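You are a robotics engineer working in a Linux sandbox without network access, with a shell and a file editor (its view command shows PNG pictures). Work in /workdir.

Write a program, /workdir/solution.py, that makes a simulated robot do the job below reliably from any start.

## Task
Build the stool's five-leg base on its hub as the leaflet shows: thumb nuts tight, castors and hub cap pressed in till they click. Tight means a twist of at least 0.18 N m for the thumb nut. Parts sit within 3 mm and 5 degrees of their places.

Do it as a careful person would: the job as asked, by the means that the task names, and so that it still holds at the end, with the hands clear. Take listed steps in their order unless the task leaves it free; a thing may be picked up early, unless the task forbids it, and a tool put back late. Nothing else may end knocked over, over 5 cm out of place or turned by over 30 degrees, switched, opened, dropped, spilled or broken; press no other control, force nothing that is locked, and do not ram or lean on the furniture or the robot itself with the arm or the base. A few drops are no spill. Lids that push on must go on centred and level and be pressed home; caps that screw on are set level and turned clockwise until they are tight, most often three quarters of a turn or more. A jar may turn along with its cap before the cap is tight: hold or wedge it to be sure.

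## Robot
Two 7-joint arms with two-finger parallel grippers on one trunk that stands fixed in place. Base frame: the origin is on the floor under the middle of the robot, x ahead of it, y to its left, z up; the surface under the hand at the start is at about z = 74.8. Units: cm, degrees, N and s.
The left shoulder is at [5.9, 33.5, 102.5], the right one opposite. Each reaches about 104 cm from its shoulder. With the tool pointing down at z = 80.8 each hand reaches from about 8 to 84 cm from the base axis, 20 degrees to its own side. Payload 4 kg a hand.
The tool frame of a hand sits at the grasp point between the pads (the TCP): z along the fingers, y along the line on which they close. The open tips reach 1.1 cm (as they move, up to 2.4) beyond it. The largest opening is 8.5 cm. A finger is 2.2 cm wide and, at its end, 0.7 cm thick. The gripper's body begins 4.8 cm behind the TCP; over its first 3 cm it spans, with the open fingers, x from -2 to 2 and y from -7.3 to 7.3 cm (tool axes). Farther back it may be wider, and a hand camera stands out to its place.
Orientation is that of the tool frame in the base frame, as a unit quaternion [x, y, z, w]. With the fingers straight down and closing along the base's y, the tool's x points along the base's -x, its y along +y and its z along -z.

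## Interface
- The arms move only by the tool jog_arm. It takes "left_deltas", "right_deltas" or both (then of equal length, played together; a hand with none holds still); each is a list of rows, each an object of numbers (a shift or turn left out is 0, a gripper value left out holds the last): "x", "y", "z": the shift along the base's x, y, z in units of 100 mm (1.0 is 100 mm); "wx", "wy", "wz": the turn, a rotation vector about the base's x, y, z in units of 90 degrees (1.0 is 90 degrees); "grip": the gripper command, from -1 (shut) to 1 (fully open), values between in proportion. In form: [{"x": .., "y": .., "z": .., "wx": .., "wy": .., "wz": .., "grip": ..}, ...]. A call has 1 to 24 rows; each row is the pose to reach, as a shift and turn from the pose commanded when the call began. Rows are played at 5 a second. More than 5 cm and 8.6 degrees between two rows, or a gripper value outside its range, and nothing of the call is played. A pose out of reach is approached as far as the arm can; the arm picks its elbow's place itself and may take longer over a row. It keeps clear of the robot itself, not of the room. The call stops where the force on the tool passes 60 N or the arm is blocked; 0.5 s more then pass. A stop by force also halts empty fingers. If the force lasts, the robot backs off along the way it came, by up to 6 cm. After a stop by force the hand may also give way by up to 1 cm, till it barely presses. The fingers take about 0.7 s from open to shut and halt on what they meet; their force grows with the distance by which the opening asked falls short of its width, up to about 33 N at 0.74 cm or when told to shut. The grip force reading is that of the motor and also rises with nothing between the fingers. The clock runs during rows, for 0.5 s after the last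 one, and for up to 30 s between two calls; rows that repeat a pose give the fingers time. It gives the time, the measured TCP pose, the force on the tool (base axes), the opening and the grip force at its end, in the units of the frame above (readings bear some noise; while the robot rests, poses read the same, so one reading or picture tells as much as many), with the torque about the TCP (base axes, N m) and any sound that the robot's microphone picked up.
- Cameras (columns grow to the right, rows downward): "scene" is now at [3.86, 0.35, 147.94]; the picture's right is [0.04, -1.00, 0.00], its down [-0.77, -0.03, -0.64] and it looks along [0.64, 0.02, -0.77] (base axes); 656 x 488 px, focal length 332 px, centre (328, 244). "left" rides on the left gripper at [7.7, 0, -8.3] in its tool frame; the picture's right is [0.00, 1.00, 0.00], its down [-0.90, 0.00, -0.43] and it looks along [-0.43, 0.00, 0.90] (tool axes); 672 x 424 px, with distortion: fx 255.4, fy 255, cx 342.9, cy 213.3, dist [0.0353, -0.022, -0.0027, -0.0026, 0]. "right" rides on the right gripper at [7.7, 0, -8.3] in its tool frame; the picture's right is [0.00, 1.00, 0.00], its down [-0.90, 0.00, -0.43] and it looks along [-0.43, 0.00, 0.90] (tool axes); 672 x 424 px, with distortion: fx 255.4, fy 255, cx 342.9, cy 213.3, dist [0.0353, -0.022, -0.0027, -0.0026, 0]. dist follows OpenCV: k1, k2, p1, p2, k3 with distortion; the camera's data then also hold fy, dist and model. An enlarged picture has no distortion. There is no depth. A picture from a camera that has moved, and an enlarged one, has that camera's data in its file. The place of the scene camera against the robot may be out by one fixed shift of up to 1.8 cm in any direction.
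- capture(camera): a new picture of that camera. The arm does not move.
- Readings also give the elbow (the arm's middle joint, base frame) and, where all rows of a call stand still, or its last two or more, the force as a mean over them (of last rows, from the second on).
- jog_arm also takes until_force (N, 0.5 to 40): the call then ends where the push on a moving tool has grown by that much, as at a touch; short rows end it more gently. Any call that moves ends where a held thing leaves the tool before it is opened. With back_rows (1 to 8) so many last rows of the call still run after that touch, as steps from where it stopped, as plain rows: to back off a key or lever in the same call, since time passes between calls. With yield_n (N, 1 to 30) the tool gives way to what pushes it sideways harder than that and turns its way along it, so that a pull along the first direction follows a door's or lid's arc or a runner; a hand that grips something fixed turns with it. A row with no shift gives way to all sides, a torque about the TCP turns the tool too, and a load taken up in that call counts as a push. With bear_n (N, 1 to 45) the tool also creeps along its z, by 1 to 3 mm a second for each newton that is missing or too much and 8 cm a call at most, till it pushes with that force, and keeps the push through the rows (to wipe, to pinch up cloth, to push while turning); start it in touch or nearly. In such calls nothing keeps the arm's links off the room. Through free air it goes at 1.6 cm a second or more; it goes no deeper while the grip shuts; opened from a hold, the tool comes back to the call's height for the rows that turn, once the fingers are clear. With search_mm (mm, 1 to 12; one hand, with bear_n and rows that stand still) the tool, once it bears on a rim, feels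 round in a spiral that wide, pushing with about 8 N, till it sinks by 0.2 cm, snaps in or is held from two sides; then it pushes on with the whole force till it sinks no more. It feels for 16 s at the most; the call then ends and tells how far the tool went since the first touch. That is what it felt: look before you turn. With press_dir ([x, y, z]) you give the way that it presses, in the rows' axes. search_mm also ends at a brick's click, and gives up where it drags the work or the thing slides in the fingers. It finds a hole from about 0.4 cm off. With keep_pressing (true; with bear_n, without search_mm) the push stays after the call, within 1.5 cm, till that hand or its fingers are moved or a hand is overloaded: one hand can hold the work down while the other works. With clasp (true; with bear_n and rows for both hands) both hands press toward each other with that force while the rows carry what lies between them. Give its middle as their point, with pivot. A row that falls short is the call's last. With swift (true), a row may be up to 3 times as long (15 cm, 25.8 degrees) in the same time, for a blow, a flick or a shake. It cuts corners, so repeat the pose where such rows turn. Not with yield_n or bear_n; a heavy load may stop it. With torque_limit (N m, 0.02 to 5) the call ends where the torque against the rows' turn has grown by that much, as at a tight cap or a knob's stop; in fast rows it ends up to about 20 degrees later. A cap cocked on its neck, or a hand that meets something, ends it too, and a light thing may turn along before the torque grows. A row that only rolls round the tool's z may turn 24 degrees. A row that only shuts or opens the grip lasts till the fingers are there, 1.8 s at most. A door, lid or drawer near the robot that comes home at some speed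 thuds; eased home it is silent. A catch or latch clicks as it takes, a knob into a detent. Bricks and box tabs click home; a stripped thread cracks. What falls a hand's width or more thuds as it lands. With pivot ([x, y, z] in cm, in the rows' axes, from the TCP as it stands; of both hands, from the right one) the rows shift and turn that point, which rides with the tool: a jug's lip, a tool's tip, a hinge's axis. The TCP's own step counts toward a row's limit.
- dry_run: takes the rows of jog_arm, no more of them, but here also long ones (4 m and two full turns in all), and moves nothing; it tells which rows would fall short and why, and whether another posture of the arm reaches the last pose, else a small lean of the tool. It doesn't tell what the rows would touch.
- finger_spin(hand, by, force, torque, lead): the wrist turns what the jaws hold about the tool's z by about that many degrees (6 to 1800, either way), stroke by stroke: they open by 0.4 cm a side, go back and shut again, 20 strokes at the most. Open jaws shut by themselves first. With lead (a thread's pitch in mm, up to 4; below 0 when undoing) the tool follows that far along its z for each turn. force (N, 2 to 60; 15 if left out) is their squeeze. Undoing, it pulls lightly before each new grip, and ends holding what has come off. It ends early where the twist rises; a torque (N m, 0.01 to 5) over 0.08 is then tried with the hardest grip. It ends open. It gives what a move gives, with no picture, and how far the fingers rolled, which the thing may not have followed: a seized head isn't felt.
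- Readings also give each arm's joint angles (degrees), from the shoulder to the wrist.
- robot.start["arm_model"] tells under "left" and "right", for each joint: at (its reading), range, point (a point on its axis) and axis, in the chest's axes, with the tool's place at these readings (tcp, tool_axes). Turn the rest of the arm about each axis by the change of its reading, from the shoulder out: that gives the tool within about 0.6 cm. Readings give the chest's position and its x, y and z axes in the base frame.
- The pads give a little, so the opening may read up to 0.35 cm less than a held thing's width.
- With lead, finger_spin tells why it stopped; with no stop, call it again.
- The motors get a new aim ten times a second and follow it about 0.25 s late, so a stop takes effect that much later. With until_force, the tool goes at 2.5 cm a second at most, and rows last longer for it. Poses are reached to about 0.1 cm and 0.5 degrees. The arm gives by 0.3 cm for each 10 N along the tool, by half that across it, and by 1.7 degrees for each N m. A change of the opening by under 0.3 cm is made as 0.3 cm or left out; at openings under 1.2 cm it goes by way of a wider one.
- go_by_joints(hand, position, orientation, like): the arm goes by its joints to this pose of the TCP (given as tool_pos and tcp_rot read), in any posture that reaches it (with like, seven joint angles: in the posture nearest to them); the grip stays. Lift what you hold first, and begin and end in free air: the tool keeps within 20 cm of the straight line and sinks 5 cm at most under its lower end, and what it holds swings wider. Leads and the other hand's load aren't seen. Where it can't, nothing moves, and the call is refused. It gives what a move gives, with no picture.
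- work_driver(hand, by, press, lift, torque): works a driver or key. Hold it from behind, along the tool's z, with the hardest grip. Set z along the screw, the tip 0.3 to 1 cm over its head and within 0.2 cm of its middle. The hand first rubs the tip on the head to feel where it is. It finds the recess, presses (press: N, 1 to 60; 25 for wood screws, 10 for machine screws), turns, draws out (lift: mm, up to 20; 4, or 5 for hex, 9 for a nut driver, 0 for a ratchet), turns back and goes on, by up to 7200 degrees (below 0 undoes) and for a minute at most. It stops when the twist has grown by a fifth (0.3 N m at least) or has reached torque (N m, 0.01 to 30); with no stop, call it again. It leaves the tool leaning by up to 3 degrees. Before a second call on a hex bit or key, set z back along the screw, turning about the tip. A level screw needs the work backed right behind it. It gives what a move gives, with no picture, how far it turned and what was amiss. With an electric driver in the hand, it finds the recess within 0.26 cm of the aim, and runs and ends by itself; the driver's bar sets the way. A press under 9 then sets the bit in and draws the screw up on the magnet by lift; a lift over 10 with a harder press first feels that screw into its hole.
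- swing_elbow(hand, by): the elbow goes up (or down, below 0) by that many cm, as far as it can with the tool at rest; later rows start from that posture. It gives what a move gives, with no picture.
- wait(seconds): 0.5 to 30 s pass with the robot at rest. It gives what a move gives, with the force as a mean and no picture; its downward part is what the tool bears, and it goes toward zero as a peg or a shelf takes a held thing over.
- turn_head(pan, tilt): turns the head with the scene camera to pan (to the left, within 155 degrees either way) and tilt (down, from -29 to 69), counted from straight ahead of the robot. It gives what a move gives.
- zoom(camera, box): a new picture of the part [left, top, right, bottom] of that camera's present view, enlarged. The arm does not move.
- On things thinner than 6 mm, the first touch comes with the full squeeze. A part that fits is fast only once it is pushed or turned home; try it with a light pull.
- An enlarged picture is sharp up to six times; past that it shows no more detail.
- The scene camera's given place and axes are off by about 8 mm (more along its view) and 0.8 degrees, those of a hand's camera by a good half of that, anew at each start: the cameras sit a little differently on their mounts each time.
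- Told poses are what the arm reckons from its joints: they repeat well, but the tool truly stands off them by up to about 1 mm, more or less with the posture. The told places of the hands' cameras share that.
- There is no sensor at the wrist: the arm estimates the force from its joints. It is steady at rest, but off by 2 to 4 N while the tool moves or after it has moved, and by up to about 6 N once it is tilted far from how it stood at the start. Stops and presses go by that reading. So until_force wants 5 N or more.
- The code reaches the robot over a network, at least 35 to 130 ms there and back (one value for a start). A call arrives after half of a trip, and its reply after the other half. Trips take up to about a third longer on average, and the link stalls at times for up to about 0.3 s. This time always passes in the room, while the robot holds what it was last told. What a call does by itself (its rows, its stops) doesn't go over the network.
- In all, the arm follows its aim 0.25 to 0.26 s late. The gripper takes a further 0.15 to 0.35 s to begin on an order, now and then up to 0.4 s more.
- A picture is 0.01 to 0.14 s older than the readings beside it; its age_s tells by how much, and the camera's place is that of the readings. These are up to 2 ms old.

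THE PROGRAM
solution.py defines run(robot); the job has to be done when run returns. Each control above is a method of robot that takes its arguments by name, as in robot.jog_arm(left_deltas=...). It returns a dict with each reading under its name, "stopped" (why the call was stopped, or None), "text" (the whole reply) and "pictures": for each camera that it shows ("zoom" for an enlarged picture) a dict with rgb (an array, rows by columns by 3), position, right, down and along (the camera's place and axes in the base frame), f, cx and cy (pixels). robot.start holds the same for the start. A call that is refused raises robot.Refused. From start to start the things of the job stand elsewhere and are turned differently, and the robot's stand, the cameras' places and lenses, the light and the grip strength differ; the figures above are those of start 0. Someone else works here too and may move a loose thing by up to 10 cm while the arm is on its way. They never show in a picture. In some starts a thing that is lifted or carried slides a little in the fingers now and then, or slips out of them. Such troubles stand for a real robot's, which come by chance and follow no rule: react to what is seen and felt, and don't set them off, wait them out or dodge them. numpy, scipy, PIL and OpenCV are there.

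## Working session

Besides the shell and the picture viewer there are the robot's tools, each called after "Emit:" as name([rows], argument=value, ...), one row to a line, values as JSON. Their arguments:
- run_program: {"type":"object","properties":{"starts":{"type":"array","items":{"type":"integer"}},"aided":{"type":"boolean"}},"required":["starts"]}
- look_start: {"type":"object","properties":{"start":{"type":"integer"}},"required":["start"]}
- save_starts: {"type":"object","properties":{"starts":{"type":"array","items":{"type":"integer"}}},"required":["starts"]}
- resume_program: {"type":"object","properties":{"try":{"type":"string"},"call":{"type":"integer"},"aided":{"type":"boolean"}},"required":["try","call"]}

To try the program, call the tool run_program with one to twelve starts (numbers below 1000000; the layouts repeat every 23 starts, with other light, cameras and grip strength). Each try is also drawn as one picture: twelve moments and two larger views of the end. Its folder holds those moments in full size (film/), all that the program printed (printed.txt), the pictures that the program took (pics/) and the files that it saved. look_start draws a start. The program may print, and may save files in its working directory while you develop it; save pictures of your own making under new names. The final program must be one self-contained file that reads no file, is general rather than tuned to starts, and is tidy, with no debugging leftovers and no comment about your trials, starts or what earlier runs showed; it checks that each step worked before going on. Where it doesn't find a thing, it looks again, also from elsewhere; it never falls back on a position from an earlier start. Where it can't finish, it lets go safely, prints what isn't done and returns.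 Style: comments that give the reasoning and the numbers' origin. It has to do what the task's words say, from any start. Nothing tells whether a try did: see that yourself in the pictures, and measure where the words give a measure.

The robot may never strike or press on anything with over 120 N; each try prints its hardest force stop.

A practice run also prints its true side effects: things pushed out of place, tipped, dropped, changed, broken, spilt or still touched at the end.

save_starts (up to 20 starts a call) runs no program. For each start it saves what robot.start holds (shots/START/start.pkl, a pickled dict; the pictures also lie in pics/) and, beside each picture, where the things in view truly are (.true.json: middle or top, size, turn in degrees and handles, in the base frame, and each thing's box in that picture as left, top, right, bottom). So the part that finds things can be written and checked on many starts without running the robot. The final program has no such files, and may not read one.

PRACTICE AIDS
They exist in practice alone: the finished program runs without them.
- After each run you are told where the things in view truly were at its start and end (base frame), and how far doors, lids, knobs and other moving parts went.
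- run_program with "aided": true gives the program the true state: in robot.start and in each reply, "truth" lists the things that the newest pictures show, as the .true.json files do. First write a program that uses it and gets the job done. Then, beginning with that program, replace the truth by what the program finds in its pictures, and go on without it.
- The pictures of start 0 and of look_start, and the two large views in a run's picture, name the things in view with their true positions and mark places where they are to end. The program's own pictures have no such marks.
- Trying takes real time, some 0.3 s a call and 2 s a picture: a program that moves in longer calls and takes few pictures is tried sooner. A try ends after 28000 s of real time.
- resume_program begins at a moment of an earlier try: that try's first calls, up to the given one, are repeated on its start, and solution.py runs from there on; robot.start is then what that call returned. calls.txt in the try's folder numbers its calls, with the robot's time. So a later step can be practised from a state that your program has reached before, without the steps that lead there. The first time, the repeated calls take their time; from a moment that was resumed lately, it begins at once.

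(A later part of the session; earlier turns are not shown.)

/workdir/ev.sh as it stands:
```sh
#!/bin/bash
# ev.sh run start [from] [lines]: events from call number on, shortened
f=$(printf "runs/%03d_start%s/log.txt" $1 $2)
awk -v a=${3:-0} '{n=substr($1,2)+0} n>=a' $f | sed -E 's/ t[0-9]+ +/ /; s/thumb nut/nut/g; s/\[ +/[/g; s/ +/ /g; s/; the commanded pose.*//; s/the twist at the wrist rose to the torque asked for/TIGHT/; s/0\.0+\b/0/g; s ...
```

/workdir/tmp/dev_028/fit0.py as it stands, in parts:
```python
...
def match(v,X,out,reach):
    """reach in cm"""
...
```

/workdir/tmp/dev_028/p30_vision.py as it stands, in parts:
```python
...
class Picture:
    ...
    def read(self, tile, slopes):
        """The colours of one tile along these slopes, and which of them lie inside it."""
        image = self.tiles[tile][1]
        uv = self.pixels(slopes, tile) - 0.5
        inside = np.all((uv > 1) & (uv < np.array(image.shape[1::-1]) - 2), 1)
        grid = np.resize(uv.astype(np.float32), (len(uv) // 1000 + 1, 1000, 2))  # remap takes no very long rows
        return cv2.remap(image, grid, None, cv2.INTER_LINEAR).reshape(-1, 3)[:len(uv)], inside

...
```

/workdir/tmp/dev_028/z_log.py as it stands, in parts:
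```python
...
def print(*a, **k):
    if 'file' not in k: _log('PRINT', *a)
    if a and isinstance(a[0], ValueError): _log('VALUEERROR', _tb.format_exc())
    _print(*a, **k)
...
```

```bash
cd /workdir; ./ev.sh 31 219 225 42 210
```

```text
#227 in hand [0.39 -0.04 -0.19 -0.83 -12.54 1.98] goal [0.02 0.01 0.01] true[0.04 0.23 -0.11]/13
#233 lower True [-0.03 0.37 0.16 -0.33 0.8 0.06] F [4.0, 0.6, 7.0]
#237 inspect right castor[49.9 -17.8 77.3]/90 e0.86 -> kit[45. -29. 80.] c6.0 w4.3+2.0 lean 30/64
#239 short row 5, 6, 7, 8, 12 (row 5: joint 6, 7 at its end (1 is at the shoulder); short by 0.6 cm and 53.0 degrees; another posture of the arm reaches the last pose)
#240 short row 5, 6 (row 5: joint 6, 7 at its end (1 is at the shoulder); short by 0.6 cm and 53.0 degrees; another posture of the arm reaches the last pose)
#240 inspect right castor[49.9 -17.8 77.3]/90 e0.86 -> kit[42. -30 80.] c7.1 w4.3+2.0 lean 30/64
#246 TRANSFER right castor[50 -18. 77.3]/90 e0.81 -> kit[42. -30 80.] c5.6 w4.3+2.0 lean 30/64
#247 short row 11 (row 11: joint 6, 7 at its end (1 is at the shoulder); short by 0.5 cm and 35.0 degrees; another posture of the arm reaches the last pose)
#248 TRANSFER right castor[50 -18. 77.3]/90 e0.81 -> kit[43. -29. 80.] c6.0 w4.3+2.0 lean 30/64
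#254 between True e0.78 [-0.07 -0.06 0.19] 0.8 true[-0.28 0.18 0.1 ]/90
#259 PRINT the right arm fell short of a pose; it is set down to be taken anew
#259 refuge [56.66 -53.31 76.14] [0 1. 0.] 30.000000000120522
#261 PRINT the right arm fell short of a pose
#265 look everywhere; missing []
#275 refresh 3s new castor[47.7 -35.5 76.8]/41 e0.45; gone castor[50 -18. 77.3]
#275 table 20 ['hub[51.6 -5.5 77.7]/0 e0.14', 'kit[51.6 -38.4 75.5]/0 e0.43', 'leaflet[86.3 -1.6 87.2]/0 e0.48']
#275 inspect right castor[42. -10.5 77.3]/90 e0.77 -> kit[38. -29. 80.] c9.0 w4.3+2.0 lean 30/64
#281 TRANSFER right castor[41.7 -10.6 77.3]/90 e0.86 -> kit[38. -29. 80.] c5.9 w4.3+2.0 lean 30/64
#283 short row 11 (row 11: the arm would meet the robot's body; short by 2.3 cm and 158.0 degrees; another posture of the arm reaches the last pose)
#284 TRANSFER right castor[41.7 -10.6 77.3]/90 e0.86 -> kit[45. -29. 80.] c6.1 w4.3+2.0 lean 30/64
#286 short row 11 (row 11: joint 4, 6 at its end (1 is at the shoulder); short by 1.5 cm and 103.0 degrees; another posture of the arm reaches the last pose)
#287 inspect right castor[41.7 -10.6 77.3]/90 e0.86 -> kit[38. -30 80.] c7.4 w4.3+2.0 lean 30/64
#289 short row 6, 7 (row 6: the arm would meet the robot's body; short by 0.6 cm and 70 degrees; another posture of the arm reaches the last pose)
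#290 short row 6 (row 6: the arm would meet the robot's body; short by 0.6 cm and 70 degrees; another posture of the arm reaches the last pose)
#290 TRANSFER right castor[41.7 -10.6 77.3]/90 e0.86 -> kit[35. -30 80.] c7.8 w4.3+2.0 lean 30/64
#297 between True e0.85 [0.01 0 0.01] 0.3 true[0.18 0.14 0.1 ]/90
#303 in hand [0.02 -0.03 0.09 -0.13 -0.1 -0.52] goal [0.11 0.22 0.04] true[-0.1 0.14 -0.18]/1
#309 lower False [-0.04 -0.03 2.03 -0.06 0.29 -0.01] F [-0.5, -2.9, 4.3]
#312 in hand [0.29 -0.02 -0.03 0.27 -7.67 0.43] goal [0.11 0.21 0.04] true[-0.12 0.28 -0.21]/8
#318 lower False [0.08 0.29 2.13 -0.13 0.25 0 ] F [1.2, -0.8, 2.4]
#321 in hand [0 0.04 -0.02 0.25 -1.19 0.56] goal [0.1 0.24 0.04] true[-0.02 0.24 -0.21]/2
#325 stopped stopped in row 1 (right hand): it sank and bears again, or is held from two sides
#327 lower False [0.01 0.55 0.26 -0.45 0.7 -0.13] F [-1.4, -1.2, 1.2]
#328 PRINT the castor doesn't go in; it is set down to be taken anew
#328 refuge [67.12 11.79 76.14] [0 1. 0.] 44.27450725461962
#333 in hand [-0.03 0.05 0.03 0.75 3.98 1.04] goal [0 0 0.] true[-0.47 0.41 -0.28]/93
#336 lower True [0 0.33 0.05 -0.03 -0.03 -0.23] F [1.6, -0.1, 2.9]
#340 study castor[67.7 13.1 76.1]/90 e0.55
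#353 cross 3 castor[67.5 13.1 76. ]/90 e0.65 [0 1. 0.] true[-0.22 0.28 0.19]/90
#353 inspect right castor[47.7 -35.5 76.8]/41 e0.45 -> kit[43. -29. 80.] c8.0 w4.3+2.0 lean 34/64
#361 study castor[47.8 -35.7 76.8]/42 e0.85
#376 cross 3 castor[48. -35.6 76.7]/42 e0.60 [-0.51 0.43 0.74] true[-0.15 0.04 0.16]/42
```

```bash
cd /workdir; sed -n 244,266p runs/031_start219/calls.log | cut -c1-400; grep -c "fell short" runs/0{26,27,28,29,30}_*/printed.txt | grep -v ":0"
```

```text
244 t493 jog_arm right 7  p[46.1, -22.69, 87.19] F[2.5, -0.1, 2.2] T[-0.17, 0.35, -0.03] w6.32 q[-16, 22, -17, 131, -67, 16, -70]  
245 t493 capture   {'camera': 'right'}  {'taken': ''}
246 t493 zoom   {'camera': 'right'}  {'3.06 times; it has an f, cx and cy of its own': ''}
247 t493 dry_run right 11   {'right hand would fall short': 'row 11 (row 11: joint 6, 7 at its end (1 is at the shoulder); short by 0.5 cm and 35.0 degrees; another posture of the arm reaches the last pose)'}
248 t493 dry_run right 5   {'every row is in reach': ''}
249 t493 dry_run right 11   {'every row is in reach': ''}
250 t497 jog_arm right 1  p[46.37, -22.54, 86.65] F[-0.5, 0.1, 3.8] T[-0.29, 0.19, -0.11] w6.32 q[-17, 23, -20, 132, -70, 14, -67]  
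251 t502 jog_arm right 22 {'until_force': 8} p[49.01, -19.87, 80.26] F[-1.1, -1.5, 2.2] T[-0.05, 0.04, -0.16] w6.32 q[-34, 49, -54, 129, -67, -19, -65]  
252 t503 jog_arm right 1  p[48.87, -19.93, 80.17] F[0.5, -0.3, 1.7] T[-0.24, 0.2, -0.1] w6.32 q[-34, 50, -55, 129, -66, -19, -66]  
253 t503 capture   {'camera': 'right'}  {'taken': ''}
254 t503 zoom   {'camera': 'right'}  {'2.48 times; it has an f, cx and cy of its own': ''}
255 t505 jog_arm right 1  grip 0.0 p[48.91, -19.91, 80.28] F[1.7, 0.5, 5.9] T[-0.3, 0.36, -0.08] w4.29 q[-34, 49, -54, 129, -68, -18, -65]  
256 t507 jog_arm right 5 {'until_force': 11} p[49.04, -19.94, 81.7] F[0.7, -0.5, 0.9] T[-0.13, 0.03, -0.06] w4.29 q[-32, 44, -51, 128, -73, -13, -61]  
257 t512 jog_arm right 19  p[48.85, -24.46, 85.52] F[0.1, 0.4, 2.6] T[-0.32, 0.13, -0.08] w4.29 q[-61, 67, -81, 124, -108, -31, 47]  
258 t516 jog_arm right 18  p[45.59, -28.98, 86.2] F[-0.1, -0.3, 3.4] T[-0.5, 0.28, 0.02] w4.29 q[-75, 95, -98, 120, -115, -53, 126]  
259 t520 jog_arm right 18  p[42.08, -31.59, 86.0] F[1.1, -1.8, 1.6] T[-0.22, 0.15, 0.18] w4.29 q[-74, 126, -126, 118, -111, -86, 175]  {'right hand out of reach, approached as far as the arm can': 'row 16 (row 16: joint 2, 7 at its end (1 is at the shoulder); short by 0.4 cm and 4.0 degrees)'}
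260 t522 jog_arm right 17  p[45.64, -36.63, 86.57] F[-0.5, -1.9, 0.8] T[-0.19, 0.19, -0.01] w4.29 q[-51, 119, -150, 113, -98, -117, 176]  {'right hand out of reach, approached as far as the arm can': 'row 9 (row 9: joint 6, 7 at its end (1 is at the shoulder); short by 1.0 cm and 3.0 degrees)'}
261 t523 jog_arm right 17  p[45.63, -36.73, 86.54] F[-0.1, -1.7, 1.1] T[-0.15, 0.21, 0.01] w4.29 q[-51, 119, -150, 113, -98, -118, 175]  {'right hand out of reach, approached as far as the arm can': 'row 1 (row 1: joint 6, 7 at its end (1 is at the shoulder); short by 0.7 cm and 3.0 degrees)'}
262 t525 jog_arm right 21 {'until_force': 6} p[45.57, -36.62, 85.82] F[1.4, -1.8, 2.4] T[-0.15, 0.17, 0.14] w4.29 q[-51, 120, -149, 114, -97, -117, 176]  {'right hand out of reach, approached as far as the arm can': 'row 4 (row 4: joint 6, 7 at its end (1 is at the shoulder); short by 0.4 cm and 0.0 degrees)'}
263 t526 jog_arm right 21 {'until_force': 6} p[45.46, -36.42, 85.02] F[0.9, -0.9, 3.8] T[-0.35, 0.21, 0.05] w4.29 q[-51, 120, -148, 114, -96, -117, 175]  {'right hand out of reach, approached as far as the arm can': 'row 4 (row 4: joint 6, 7 at its end (1 is at the shoulder); short by 0.4 cm and 0.0 degrees)'}
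264 t527 jog_arm right 1  grip 5.2 p[45.46, -36.42, 85.03] F[0.8, -1.0, 4.6] T[-0.33, 0.19, 0.04] w5.19 q[-51, 120, -148, 114, -96, -117, 175]  
265 t528 jog_arm right 2  p[45.46, -36.46, 87.95] F[0.0, -1.2, 2.1] T[-0.1, 0.18, -0.01] w5.19 q[-55, 114, -143, 113, -101, -111, 174]  
266 t531 jog_arm right 17  p[36.68, -56.87, 94.12] F[1.0, 2.0, 1.5] T[-0.32, 0.16, -0.13] w5.19 q[-80, 90, -130, 100, -113, -118, 175]  {'right hand out of reach, approached as far as the arm can': 'row 10 (row 10: joint 6, 7 at its end (1 is at the shoulder); short by 1.3 cm and 1.0 degrees)'}
runs/026_start121/printed.txt:3
runs/026_start122/printed.txt:1
runs/026_start125/printed.txt:1
runs/027_start150/printed.txt:1
```

```bash
cd /workdir; cat > tmp/s6.py <<'E'
# outcome of transfers by kind, destination, grip width and lean
import sys,glob,re,collections
S=collections.defaultdict(lambda: collections.Counter())
for run in sys.argv[1:]:
  for D in sorted(glob.glob('/workdir/runs/%03d_start*'%int(run))):
    try: log=open(D+'/log.txt').read()
    except: continue
    parts=re.split(r'(?=^#\d+ t\d+ (?:TRANSFER|inspect|review))',log,flags=re.M)
    for p in parts:
        m=re.match(r'#\d+ t\d+ TRANSFER \w+ ([a-z ]+)\[.*?-> (\w+).*? w([\d.]+)\+([\d.]+) lean (\d+)/(\d+)',p)
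        if not m or 'between' not in p: continue
        k=(m[1],m[2],m[3] if m[1]!='leg' else '',('>55' if int(m[6])>55 else '>35' if int(m[6])>35 else '<35'))
        c=S[k]; c['n']+=1; c['retry']+='lower False' in p; c['refuge']+='refuge' in p; c['short']+='fell short' in p; c['slip']+='slipped' in p; c['take']+='take False' in p
for k in sorted(S): print(k,dict(S[k]))
E
python tmp/s6.py 21 22 23 24 26 27 31
```

```text
('castor', 'free', '4.3', '<35') {'n': 32, 'retry': 0, 'refuge': 0, 'short': 0, 'slip': 0, 'take': 0}
('castor', 'free', '4.4', '<35') {'n': 8, 'retry': 0, 'refuge': 0, 'short': 0, 'slip': 0, 'take': 0}
('castor', 'free', '4.4', '>35') {'n': 4, 'retry': 0, 'refuge': 0, 'short': 0, 'slip': 0, 'take': 0}
('castor', 'free', '4.6', '<35') {'n': 1, 'retry': 0, 'refuge': 0, 'short': 0, 'slip': 0, 'take': 0}
('castor', 'free', '4.8', '<35') {'n': 30, 'retry': 0, 'refuge': 0, 'short': 0, 'slip': 0, 'take': 0}
('castor', 'kit', '4.3', '>55') {'n': 109, 'retry': 9, 'refuge': 8, 'short': 1, 'slip': 2, 'take': 1}
('castor', 'kit', '4.4', '<35') {'n': 22, 'retry': 2, 'refuge': 2, 'short': 0, 'slip': 0, 'take': 0}
('castor', 'kit', '4.4', '>35') {'n': 5, 'retry': 0, 'refuge': 0, 'short': 0, 'slip': 1, 'take': 0}
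('castor', 'kit', '4.4', '>55') {'n': 28, 'retry': 5, 'refuge': 1, 'short': 0, 'slip': 0, 'take': 0}
('castor', 'kit', '4.6', '>55') {'n': 17, 'retry': 4, 'refuge': 2, 'short': 1, 'slip': 1, 'take': 0}
('castor', 'kit', '4.8', '<35') {'n': 10, 'retry': 4, 'refuge': 4, 'short': 0, 'slip': 0, 'take': 0}
('castor', 'kit', '4.8', '>35') {'n': 93, 'retry': 13, 'refuge': 11, 'short': 1, 'slip': 3, 'take': 0}
('castor', 'kit', '4.8', '>55') {'n': 69, 'retry': 7, 'refuge': 5, 'short': 0, 'slip': 1, 'take': 0}
('castor', 'leg', '4.4', '<35') {'n': 286, 'retry': 2, 'refuge': 0, 'short': 1, 'slip': 10, 'take': 0}
('clamp ring', 'hub', '5.7', '<35') {'n': 68, 'retry': 0, 'refuge': 0, 'short': 0, 'slip': 11, 'take': 0}
('hub cap', 'free', '4.7', '<35') {'n': 33, 'retry': 0, 'refuge': 0, 'short': 0, 'slip': 0, 'take': 2}
('hub cap', 'hub', '4.7', '<35') {'n': 65, 'retry': 0, 'refuge': 0, 'short': 0, 'slip': 1, 'take': 12}
('leg', 'free', '', '<35') {'n': 1, 'retry': 0, 'refuge': 0, 'short': 0, 'slip': 0, 'take': 0}
('leg', 'hub', '', '<35') {'n': 312, 'retry': 5, 'refuge': 0, 'short': 0, 'slip': 15, 'take': 7}
('leg', 'hub', '', '>35') {'n': 1, 'retry': 0, 'refuge': 0, 'short': 0, 'slip': 0, 'take': 0}
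('thumb nut', 'free', '1.4', '>55') {'n': 3, 'retry': 0, 'refuge': 0, 'short': 0, 'slip': 0, 'take': 0}
('thumb nut', 'free', '2.4', '<35') {'n': 1, 'retry': 0, 'refuge': 0, 'short': 0, 'slip': 0, 'take': 0}
('thumb nut', 'free', '2.6', '<35') {'n': 159, 'retry': 0, 'refuge': 0, 'short': 0, 'slip': 3, 'take': 5}
('thumb nut', 'free', '2.6', '>35') {'n': 9, 'retry': 0, 'refuge': 1, 'short': 0, 'slip': 0, 'take': 0}
('thumb nut', 'free', '2.6', '>55') {'n': 11, 'retry': 0, 'refuge': 0, 'short': 0, 'slip': 0, 'take': 0}
('thumb nut', 'hub', '2.6', '<35') {'n': 288, 'retry': 0, 'refuge': 0, 'short': 0, 'slip': 2, 'take': 1}
```

```bash
cd /workdir; ls; md5sum solution.py tmp/final_028.py; cat mk.sh; wc -l dev/p*.py; diff -r dev tmp/dev_028 -x __pycache__ && echo same
```

```text
__pycache__
dev
ev.sh
mk.sh
mont.py
pics
runs
sh.py
shots
solution.py
start0
tmp
14e54ac1bb41b18cf6c6f940d54c0775  solution.py
f145ce77f42daa9fbf0277fc5fade74a  tmp/final_028.py
#!/bin/bash
# mk.sh [final]
cd /workdir; cat dev/p[0-9][0-9]_*.py > solution.py
[ "$1" == final ] || cat dev/z_log.py >> solution.py
python -m py_compile solution.py && wc -l solution.py; python tmp/lint.py
    20 dev/p00_head.py
   188 dev/p10_geometry.py
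   143 dev/p20_shapes.py
   233 dev/p30_vision.py
   474 dev/p40_scene.py
   326 dev/p50_robot.py
   472 dev/p60_planner.py
   560 dev/p70_job.py
  2416 total
same
```

```bash
cd /workdir; cat dev/p60_planner.py
```

```text
# ----------------------------------------------------------------------------------------------
# Planning: which part to take, with which hand and grip, and where to put it. Costs only rank
# the choices; they are set by judgement, on a scale where a hand that leans by 40 degrees costs 1.
# ----------------------------------------------------------------------------------------------

Grips = collections.namedtuple("Grips", "holds picks widths costs")
Spot = collections.namedtuple("Spot", "pose base")  # base: the fixed thing that takes the part there, or None
Move = collections.namedtuple("Move", "cost thing arm hold pick width spare spot")

ALL_ROUND = np.arange(0.0, 360, 15)


def grips(centre, closing, approach, width, bites, pitches=(0,), cost=0.0, askew=0, aside=0):
    """Grips that close along one line through a part: the tool's pose in the part's frame, holding and picking.

    A bite is how far the fingertips reach past that line; the first is the best. The tool is pitched about
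    the line, and the pads may stand aside of it. Askew, the tool is also rolled when it picks; the closing
    pads then turn the part toward square, till friction holds it at about 12 degrees.
    """
    frame = pose(centre, np.column_stack([np.cross(closing, approach), closing, approach]))
    for (rank, bite), pitch, flip in itertools.product(enumerate(bites), pitches, (0, 180)):
        at, back = frame @ turn(EY, pitch), shift(aside, 0, bite - fingertip(width)) @ turn(EZ, flip)
        hold, pick = at @ turn(EX, [np.clip(askew, -12, 12), askew]) @ back
        yield hold, pick, width, cost + 0.4 * rank


def is_clear_of(kind, hold, width):
    """Whether nothing of a part but what they grip is in the fingers' way, with 0.15 cm to spare."""
    x, y, z = carried(inverse(hold), kind.shape.edge_points).T
    return np.abs(y[(np.abs(x) < 1.25) & (z < fingertip(width) + 0.15)]).max() < width / 2 + 0.1


def leg_grips():
    """Across the tapering sides, best between the stud's hole and the leg's balance."""
    for x, cost in ((4.5, 0.0), (6.3, 0.15), (8.2, 0.4), (3.2, 0.5), (10.0, 0.8)):
        width = 3.2 - 0.09 * max(0, x - 2.7)
        yield from grips((x, 0, 1.2), EY, -EZ, width, (0.7, 0.35, 0), (0, 15, -15, 30, -30, 45, -45), cost)
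        # These are for legs that lie almost out of reach, on their backs or on their sides.
        for askew in (12, -12, 22, -22):
            price = cost + 2 + abs(askew) / 12
            yield from grips((x, 0, 1.2), EY, -EZ, width, (0.1, -0.3), (0, 15, -15, 30, -30), price, askew)
        yield from grips((x, 0, 1.2), EY, EZ, width, (0, 0.6), (0, 20, -20), cost)
        for side in (EY, -EY):
            yield from grips((x, 0, 1.2), EZ, side, LEG_HEIGHT, (-0.2, 0.6), (0, 20, -20), cost)


def ring_grips():
    """By the outside of the collar, with the fingertips just over the plate."""
    for closing in turn(EZ, np.arange(0.0, 180, 12))[:, :3, 0]:
        yield from grips((0, 0, 0.8), closing, -EZ, 5.72, (0.33,))
        yield from grips((0, 0, 0.8), closing, -EZ, 5.72, (0.15,), (10, -10), 1.5)


def from_all_round(options):
    """Grips on a round part are given from its +x side, and serve to pick it from any side."""
    return ((hold, spin @ pick, *rest) for hold, pick, *rest in options for spin in turn(EZ, ALL_ROUND))


def rim_grips(height, width, bites, low_height):
    """Across the widest part of a nut or the cap.

    When it lies upside down, only the pads' corners can get at it from the side; low_height is for those.
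    """
    yield from grips((0, 0, height), EY, -EZ, width, bites, ALL_ROUND[:13])
    yield from grips((0, 0, low_height), EY, EZ, width, (0.25,), (-30, -45, -60), 0.5, aside=-0.75)


def nut_grips():
    # By the knob. The fingertips have to stay over the hub's tube when the nut is home.
    yield from rim_grips(1.85, 2.6, (0.53, 0.25), 1.7)
    # With the pads a little aside, when it stands against something.
    yield from grips((0, 0, 1.85), EY, -EZ, 2.6, (0.53,), (0, 15, -15), 1.5, aside=0.55)
    # By the sleeve, when it is upside down.
    by_sleeve = grips((0, 0, 0.5), EY, EZ, 1.36, (0.5, 0.2, -0.1), (0, -15, -30, -45, -60), 0.5)
    yield from (grip for grip in by_sleeve if is_clear_of(NUT, grip[0], 1.36))
    # From end to end, or with the pads' edges, when it lies on its side in a tight place.
    yield from grips((0, 0, 1.2), EZ, -EX, 2.4, (0.4,), (0, 15, -15), 2)
    for aside in (0.9, -0.9):
        yield from grips((0, 0, 1.85), EY, -EX, 2.6, (0.4,), (0, 20, -20, -40), 2, aside=aside)


def castor_grips():
    # Across the wheels' faces: the grip for pressing it in.
    yield from grips((-0.3, 0, 0), EY, -EZ, 4.4, (1.2, 0.6), ALL_ROUND)
    # From the neck to the end of the hood: pitched by 45 degrees, this stands a lying castor up.
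    yield from grips((-0.12, 0, -0.45), EX, -EZ, 4.8, (1.3, 0.7), ALL_ROUND, 0.2)
    # From the hood to the tread, to get a lying castor out of a tight place.
    # Near the stem only the upper wheel will do.
    for side, angle in itertools.product((EY, -EY), ALL_ROUND[:12]):
        closing = turn(EY, -angle)[:3, 0]
        # The hood's radius is 2.3 cm and the tread's 2.0; each end of the hood is 6 degrees short of a half circle.
        far = max(2.0, round(2.3 * np.cos(np.radians(min(angle, 180 - angle) + 6)), 2))
        middle, width = (far - 2.3) / 2 * closing - 1.3 * side, 2.3 + far
        # With a pad on an end of the hood, the stem has a long lever to turn the castor in the fingers.
        cost = 1.0 if far == 2.0 else 2.0
        options = grips(middle, closing, side, width, (1.6, 0.7, 0.35, 0), (0, 15, -15, 30, -30), cost)
        yield from (grip for grip in options if is_clear_of(CASTOR, grip[0], width))
    # By the neck, with the stem between the pads, when only that sticks out of a tight place.
    for closing in turn(EZ, np.arange(0.0, 180, 22.5))[:, :3, 0]:
        options = grips((-STEM_OFFSET, 0, -3.2), closing, EZ, 1.66, (1.1, 0.7), np.arange(-90, 91, 22.5), 4)
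        yield from (grip for grip in options if is_clear_of(CASTOR, grip[0], 1.66))


def cap_grips():
    yield from rim_grips(1.3, 4.7, (0.3, 0), 1.15)
    # With less of a bite, pads that come straight at its flat side would miss the rim.
    yield from grips((0, 0, 1.3), EY, -EZ, 4.7, (-0.3,), ALL_ROUND[2:11], 0.8)


GRIPS = {kind: Grips(*map(np.array, zip(*family)))
         for kind, family in ((LEG, leg_grips()), (RING, ring_grips()), (NUT, from_all_round(nut_grips())),
                              (CASTOR, castor_grips()), (CAP, from_all_round(cap_grips())))}
# How much wider than the part the fingers open, their margin to the sides, and the cost of having no more room.
FITS = ((2.0, 0.6, 0.0), (1.3, 0.4, 0.7), (0.8, 0.2, 1.8), (0.6, 0, 4.0))
LETTING_GO = 0.9  # the fingers open by this much to let go: more than the pads' give, yet little beside a neighbour
STEEPEST = 66  # beyond this lean the gripper's body comes too near the table
# A part is turned over in stages, and only let go where it lies still, so that it doesn't roll away.
# These are the directions in the part that are up at each stage, the last stage first.
STAGES = {LEG: [[EZ]], RING: [[EZ]], NUT: [[EZ], [EX]], CAP: [[EZ], [EX]], CASTOR: [[EY, -EY], [ON_ITS_HOOD, EX]]}
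# The rarer ways of lying still: a nut on its rim, or on its rim and its sleeve; the cap on its rim; a castor
# on its neck, or on its treads with its neck or its hood as a prop.
ODD_RESTS = {NUT: [EX, (0.906, 0, 0.423)], CAP: [EX], CASTOR: [EX, (0.79, 0, -0.613), (-0.83, 0, -0.558)]}


def spun(kind, spots):
    """The spots with every turn about the part's axis that makes no difference to it."""
    turns = FIFTHS if kind is RING else turn(EZ, ALL_ROUND) if kind.round else [np.eye(4)]
    return [Spot(spot.pose @ T, spot.base) for spot in spots for T in turns]


def nearest_rest(thing):
    """The direction in a thing that is up when it lies still much as it lies now."""
    up, rests = thing.pose[2, :3], np.array([*thing.kind.rests, *ODD_RESTS.get(thing.kind, [])])
    return rests[np.argmax(rests @ ((np.hypot(*up[:2]), 0, up[2]) if thing.kind.round else up))]


def is_seat(spot):
    """Whether a spot is a part's place in the finished base."""
    return spot.base is not None and spot.base.kind is not KIT


def distance_to_segments(points, starts, ends):
    """How far points are from the nearest of these lines, as seen from above."""
    points, starts, spans = points[..., None, :2], starts[:, :2], (ends - starts)[:, :2]
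    share = np.clip(np.sum((points - starts) * spans, -1) / np.sum(spans * spans, -1), 0, 1)
    return np.linalg.norm(points - starts - share[..., None] * spans, axis=-1).min(-1)


class Planner:
    def __init__(self, scene, arms):
        self.scene, self.arms = scene, arms
        self.shunned = []  # the arms and tool poses with which something has failed
        self.visited = []  # where parts were set down since one was last seated

    def heights(self, *without):
        return Heights(self.scene, [thing for thing in self.scene.things if thing not in without])

    def seats(self, kind):
        """The places for this kind of part in the finished base that are still empty."""
        stand = self.scene.stand
        studs = stand.pose @ FIFTHS @ shift(STUD_CIRCLE)
        if kind is CASTOR:
            # The leaflet shows the wheels trailing outward. Before the legs are in, their seats stand for them.
            legs = [leg for leg in self.scene.all(LEG) if leg.fixed]
            legs = legs if len(legs) == LEG.count else [Thing(LEG, T) for T in studs]
            trailing = shift(LEG_LENGTH + STEM_OFFSET, 0, LEG_HEIGHT + STEM_COLLAR)
            spots = [Spot(leg.pose @ trailing, leg) for leg in legs]
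        else:
            poses = {LEG: studs,
                     RING: [stand.pose @ shift(z=LEG_HEIGHT)],
                     NUT: studs @ shift(z=LEG_HEIGHT + RING_PLATE),
                     CAP: [stand.pose @ shift(z=TUBE_TOP - CAP_DEPTH)]}[kind]
            spots = [Spot(T, stand) for T in poses]
        seated = [thing.pose[:3, 3] for thing in self.scene.all(kind) if thing.fixed]
        return [spot for spot in spots if all(np.linalg.norm(at - spot.pose[:3, 3]) > 2.5 for at in seated)]

    def seat_of(self, thing):
        """The empty seat that a loose part is at, or None."""
        seats = spun(thing.kind, self.seats(thing.kind))
        return next((seat for seat in seats if are_near(seat.pose, thing.pose, 1.2, 20)), None)

    def holes(self):
        """The poses of a castor that stands in the kit's rail."""
        return [Spot(kit.pose @ hole @ turn(EZ, yaw) @ shift(STEM_OFFSET, 0, STEM_COLLAR), kit)
                for kit in self.scene.all(KIT) for hole in RAIL_HOLES for yaw in ALL_ROUND]

    def hole_of(self, thing):
        """The spot in the rail that a thing stands in, or None."""
        if thing.kind is not CASTOR or angle_between(thing.pose[:3, 2], EZ) > 18:
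            return None
        collar = carried(thing.pose, (-STEM_OFFSET, 0, -STEM_COLLAR))
        for kit in self.scene.all(KIT):
            if np.linalg.norm((kit.pose @ RAIL_HOLES)[:, :3, 3] - collar, axis=1).min() < 1:
                return Spot(thing.pose, kit)
        return None

    def in_the_way(self, kind, points, margin=0):
        """Whether a part at these points would be hemmed in by the finished base, or by castors in the rail."""
        stand = self.scene.stand.pose
        tips = carried(stand @ FIFTHS, (STUD_CIRCLE + LEG_LENGTH + STEM_OFFSET, 0, 0))
        # Half a leg or the rail, half a castor, and an open finger come to about 6 cm.
        # A castor can be gripped only from a few sides, so it needs room for the gripper's body as well.
        room = (10 if kind is CASTOR else 6.5) + margin
        near = distance_to_segments(points, np.tile(stand[:3, 3], (5, 1)), tips) < room
        for kit in self.scene.all(KIT):
            holes = (kit.pose @ RAIL_HOLES)[:, :3, 3]
            near = near | (distance_to_segments(points, holes[:1], holes[-1:]) < 5.5 + margin)
        return near

    def is_clutter(self, thing):
        """Whether a loose part should be cleared away before more is built. The ring is taken from above."""
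        stowed = self.hole_of(thing) or self.seat_of(thing)
        return thing.kind is not RING and self.in_the_way(thing.kind, thing.centre) and not stowed

    def clearings(self, thing, heights):
        """Level, free places for a thing, spread out, and those nearest to the hub first."""
        radius = thing.kind.shape.radius
        points = square(56, 2.5).reshape(-1, 3) + self.scene.middle * (1, 1, 0)
        # An upright hand reaches 72 cm from its shoulder; what lies farther out is hard to take again.
        near = np.min([np.linalg.norm((points - arm.shoulder)[:, :2], axis=1) for arm in self.arms], 0) < 74
        free = (self.scene.within_table(points) > radius + 3) & ~self.in_the_way(thing.kind, points, 1)
        points = points[near & free]
        flat, room = round(radius, 1), round(radius + 2.5, 1)
        points[:, 2] = heights.rise(points, flat)
        # The table and the kit's board will do. The board's pins are low enough for the fingers to stay over them.
        level = (heights.rise(points, -flat) > -0.05) & (points[:, 2] < heights.table_height + 1)
        points = points[level & (heights.rise(points, room) < 0.9)]
        hub = self.scene.hub
        chosen = []
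        for point in sorted(points, key=lambda p: np.linalg.norm(p - hub) + 0.5 * np.linalg.norm(p - thing.centre)):
            if all(np.linalg.norm(point - other) > 7 for other in chosen):
                chosen.append(point)
        return chosen

    def lying(self, kind, ups, places, lift=0):
        """Spots for a part to lie at these places, turned any way, with one of these directions in it pointing up."""
        spots = []
        for attitude in (swing(up, EZ) for up in ups):
            middle, low = carried(attitude, kind.shape.middle), carried(attitude, kind.shape.corners)[:, 2].min()
            base = turn(EZ, np.arange(0.0, 360, 30)) @ shift(-middle[0], -middle[1], lift - low) @ attitude
            spots += [Spot(T, None) for place in places for T in pose(place) @ base]
        return spots

    def effort(self, arm, T, room=1.0):
        """The cost of working at tool poses T, with the hand also backing off along its fingers, and rising."""
        cost = np.where(lean_of(T) < STEEPEST, (lean_of(T) / 40) ** 2, np.inf)
        for poses, weight in ((T, 1.0), (T @ shift(z=-HOVER * room), 0.3), (shift(z=6 * room) @ T, 0.3)):
            possible = np.isfinite(cost)
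            cost[possible] += weight * arm.strain(poses[possible])
        # What has failed once is tried again only for want of better, and not after the third time.
        failures = sum(are_near(T, failed, 3, 20) for owner, failed in self.shunned if owner is arm)
        return cost + np.where(failures < 3, 4 * failures, np.inf)

    def picks(self, arm, kind, T, heights):
        """The numbers of the grips by which an arm can take a part at T, their costs, and the spare openings."""
        family = GRIPS[kind]
        at = T @ family.picks
        # A camera that hangs low sees the part from the side, which tells its place badly.
        cost = family.costs + self.effort(arm, at) + 0.8 * np.maximum(0, -at[:, 2, 0])
        spare = np.zeros(len(cost))
        for width in np.unique(family.widths):
            left = np.flatnonzero(np.isfinite(cost) & (family.widths == width))
            for extra, margin, price in FITS:
                if len(left):
                    clear = headroom_from_hover(heights, at[left], width, width + extra, margin) > 0.12
                    cost[left[clear]] += price
                    spare[left[clear]] = extra
                    left = left[~clear]
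        index = np.flatnonzero(spare)
        return index, cost[index], spare[index]

    def deliveries(self, arm, kind, index, spots):
        """The cost of setting a part down, for each of these grips and each spot."""
        family = GRIPS[kind]
        poses = np.array([spot.pose for spot in spots]) @ family.holds[index, None]
        lean = lean_of(poses)
        # In a seat, a nut is turned about the tool's axis, and a push fit wants a straight push.
        seating = np.where(lean > {NUT: 1, CAP: 1, CASTOR: 32}.get(kind, STEEPEST), np.inf, lean / 30)
        if kind is NUT:
            # Nor can it be turned in a grip that is off its axis.
            seating[np.linalg.norm(family.holds[index, :2, 3], axis=1) > 0.01] = np.inf
        if kind is CASTOR:
            # It is pressed in by its wheels, and best with the camera on the side of its stem.
            seating += np.where(family.widths[index] == 4.4, 0.8 * (family.holds[index, 0, 0] > 0), np.inf)[:, None]
        seats = np.array([is_seat(spot) for spot in spots])
        cost, effort = np.where(seats, seating, 0), np.full(lean.shape, np.inf)
        effort[np.isfinite(cost)] = self.effort(arm, poses[np.isfinite(cost)])
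        # A seat can't be chosen, so at the edge of the reach less room for backing off has to do.
        far = seats & np.isfinite(cost) & np.isinf(effort)
        effort[far] = 3 + self.effort(arm, poses[far], 0.35)
        return cost + effort

    def crowding(self, spots, heights):
        """The cost of putting a part where it hems in another, will be hemmed in, or could fall off the table.

        Places where one was put in vain count as taken.
        """
        def nearness(centres):
            distances = np.linalg.norm((places[:, None] - np.reshape(centres, (-1, 3)))[..., :2], axis=-1)
            return np.maximum(0, 8 - distances).sum(1)  # two castors with an open finger between them need 8 cm

        places = np.array([spot.pose[:3, 3] for spot in spots])
        others = [thing for thing in heights.unsteady.things if thing.kind is not RING]
        lying = [thing.centre for thing in others if not self.hole_of(thing)]
        to_come = [seat.pose[:3, 3] for seat in self.seats(CASTOR)]
        brink = np.maximum(0, 10 - self.scene.within_table(places))  # a castor that topples may roll that far
        # What is seated stays for good, so that weighs more.
        return np.where([is_seat(spot) for spot in spots], 3 * nearness([thing.centre for thing in others]),
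                        0.8 * (nearness(lying + self.visited + to_come) + brink))

    def moves(self, thing, spots, heights, now=True):
        """The ways to take a thing to one of the spots in one go, the cheapest first.

        If that isn't for now, what stands at the spots is left out of account.
        """
        kind, family = thing.kind, GRIPS[thing.kind]
        if now and spots:
            # A part may touch what is firm at its spot, but nothing else. In the rail it mustn't hang over
            # anything either, which would catch on it when lifted.
            bodies = carried(np.array([spot.pose for spot in spots]), kind.shape.edge_points[::4])
            bodies[[not is_seat(spot) for spot in spots], :, 2] = heights.table_height + 0.1
            rises = heights.unsteady.rise(bodies, 0.4).max(1)
            spots = [spot for spot, rise in zip(spots, rises) if rise < 0 or not spot.base]
        if not spots:
            return
        covered = lies_under(thing, heights.unsteady)
        distance = np.linalg.norm(np.array([spot.pose[:3, 3] for spot in spots]) - thing.centre, axis=1)
        spot_costs = 0.01 * distance + now * self.crowding(spots, heights)
        options = []
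        for arm in self.arms:
            index, cost, spare = self.picks(arm, kind, thing.pose, heights)
            # A part that lies under another comes later, and changing hands takes time.
            cost += 3 * covered + 0.8 * arm.is_at(arm.parking, 1, 5)
            # Keep to a plan that the hand is already poised for.
            cost -= 1.5 * is_poised(arm, thing.pose @ family.picks[index])
            total = cost[:, None] + self.deliveries(arm, kind, index, spots) + spot_costs
            # Where there are many spots, the few best grips for each will do.
            best = np.argsort(total, 0)[:3 + 1000 // len(spots)]
            options += [(total[g, s], arm, index[g], spare[g], spots[s])
                        for (_, s), g in np.ndenumerate(best) if np.isfinite(total[g, s])]
        for cost, arm, grip, spare, spot in sorted(options, key=lambda option: option[0]):
            hold, width = family.holds[grip], family.widths[grip]
            if not now or room_to_let_go(heights, spot.pose @ hold, width):
                yield Move(cost, thing, arm, hold, thing.pose @ family.picks[grip], width, spare, spot)

    def direct(self, thing, spots, *without):
        """The cheapest way to take a thing to one of the spots in one go, supposing some others gone, or None."""
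        return next(self.moves(thing, spots, self.heights(thing, *without)), None)

    def by_way_of(self, thing, stops, spots, now):
        """The move to one of the stops that is best when the move on to one of the spots is counted too."""
        heights, best, tried = self.heights(thing), None, set()
        for move in self.moves(thing, stops, heights):
            if best and (len(tried) >= 25 or move.cost > best.cost):
                break
            # However a round thing is turned at a stop, it goes on from there in the same way.
            stop = move.spot.pose[:3, 3 if thing.kind.round else slice(4)].round(2).tobytes()
            if stop not in tried:
                tried.add(stop)
                onward = next(self.moves(Thing(thing.kind, move.spot.pose), spots, heights, now), None)
                if onward:
                    best = cheapest([best, move._replace(cost=move.cost + onward.cost)])
        return best

    def stage(self, thing, now, away_from=()):
        """A move that brings a thing nearer to being seated: to the rail, to a free place, or more upright."""
        def is_away(place):
            return all(np.linalg.norm((place - other.centre)[:2]) > 8 for other in away_from)

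        kind, spots = thing.kind, spun(thing.kind, self.seats(thing.kind))
        if kind is CASTOR:
            holes = self.holes()
            move = self.by_way_of(thing, [hole for hole in holes if is_away(hole.pose[:3, 3])], spots, now)
            if move:
                return move
            spots = holes
        places = list(filter(is_away, self.clearings(thing, self.heights(thing))))
        # If it can't be turned at all where it is, it first goes to a more open place as it lies.
        as_it_lies = [nearest_rest(thing)]
        for count, ups in enumerate(STAGES[kind] + [as_it_lies], kind is CASTOR):
            if kind is LEG and ups is as_it_lies:
                return self.tip_over(thing, places)
            for some in (places[:14], places[14:]):
                move = self.by_way_of(thing, self.lying(kind, ups, some), spots, now)
                if move:
                    return move._replace(cost=move.cost + 3 * count)
            spots = spots + self.lying(kind, ups, places[::3])
        return None

    def tip_over(self, leg, places):
        """A leg can't be rolled by a quarter turn in the fingers, so it is let go past its balance and tips on."""
        tilt = angle_between(leg.pose[:3, 2], EZ)
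        # Its section of 3.2 by 2.4 cm balances at 53 degrees from flat. The lower finger needs room under it.
        for angle, lift in ((30, 0), (42, 0.2), (118, 0.8)):
            ups = carried(turn(EX, np.array([angle, -angle])), EZ)
            move = tilt > angle + 15 and self.direct(leg, self.lying(LEG, ups, places, lift))
            if move:
                return move._replace(cost=move.cost + 8)
        return None

    def refuge(self, move):
        """The best free spot for the part of a move that has failed, held as it is now, or None."""
        arm, thing, heights = move.arm, move.thing, self.heights(move.thing)
        ups = [up for stage in STAGES[thing.kind] for up in stage]
        spots = self.lying(thing.kind, ups, self.clearings(thing, heights)[:14])
        if not spots:
            return None
        poses = np.array([spot.pose for spot in spots]) @ arm.hold
        cost = self.effort(arm, poses) + self.crowding(spots, heights)
        return next((spots[k] for k in np.argsort(cost)
                     if np.isfinite(cost[k]) and room_to_let_go(heights, poses[k], move.width)), None)

    def unblock(self, things, spots):
        """A move that takes away a loose thing which keeps one of the things from being taken, or from its spot."""
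        for thing in things:
            places = np.array([thing.centre] + [spot.pose[:3, 3] for spot in spots])
            distance = {other: np.linalg.norm(places - other.centre, axis=1).min()
                        for other in self.scene.loose() if other is not thing}
            for other in sorted((other for other in distance if distance[other] < 15), key=distance.get)[:3]:
                if (spots and self.direct(thing, spots, other)) or self.hems_in(other, thing):
                    move = self.stage(other, False, (other, thing))
                    if move:
                        return move
        return None

    def hems_in(self, other, thing):
        """Whether there are far more ways to take a thing once the other is gone."""
        counts = [sum(len(self.picks(arm, thing.kind, thing.pose, heights)[0]) for arm in self.arms)
                  for heights in (self.heights(thing), self.heights(thing, other))]
        return counts[1] > 2 * counts[0]

    def uncover(self, thing):
        """A move that takes away something which lies on a thing, or None."""
        on_top = [other for other in self.scene.loose() if other is not thing
                  and np.linalg.norm(other.centre - thing.centre) < other.kind.shape.radius + thing.kind.shape.radius
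                  and lies_under(thing, Heights(self.scene, [other]))
                  and not lies_under(other, Heights(self.scene, [thing]))]
        return cheapest(self.stage(other, False, (other, thing)) for other in on_top)

    def next_move(self, kind):
        """The next move toward seating one more part of this kind, or None if there is none."""
        # Things are cleared away while the legs don't yet hem them in; the small ones first, before the rail fills.
        later = PARTS[PARTS.index(kind) + 1:] + (CASTOR,)  # a seated castor would hem in a loose one too
        clutter = [thing for thing in self.scene.loose() if thing.kind in later and self.is_clutter(thing)]
        things, spots = self.scene.loose(kind), spun(kind, self.seats(kind))
        move = (cheapest(self.stage(thing, False) for thing in clutter if thing.kind is not CASTOR)
                or cheapest(self.stage(thing, False) for thing in clutter if thing.kind is CASTOR)
                or cheapest(self.direct(thing, spots) for thing in things)
                or cheapest(self.stage(thing, True) for thing in things)
                or self.unblock(clutter, []) or self.unblock(things, spots))
        return move and (self.uncover(move.thing) or move)


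def cheapest(moves):
    return min(filter(None, moves), key=lambda move: move.cost, default=None)


def lies_under(thing, heights):
    """Whether something on the map reaches over a thing, by more than their poses are in doubt."""
    return heights.rise(carried(thing.pose, thing.kind.shape.edge_points[::4]), -0.2).max() > 0.5


def is_poised(arm, picks):
    """Whether the hand hovers before these poses, near enough to go straight to them."""
    return are_near(picks @ shift(z=-HOVER), arm.tool, 2.5, 18)


def room_to_let_go(heights, T, width):
    """Whether the fingers can open at tool pose T, and back off from there."""
    return headroom_from_hover(heights, T, width, width + LETTING_GO, 0.2) > 0
```

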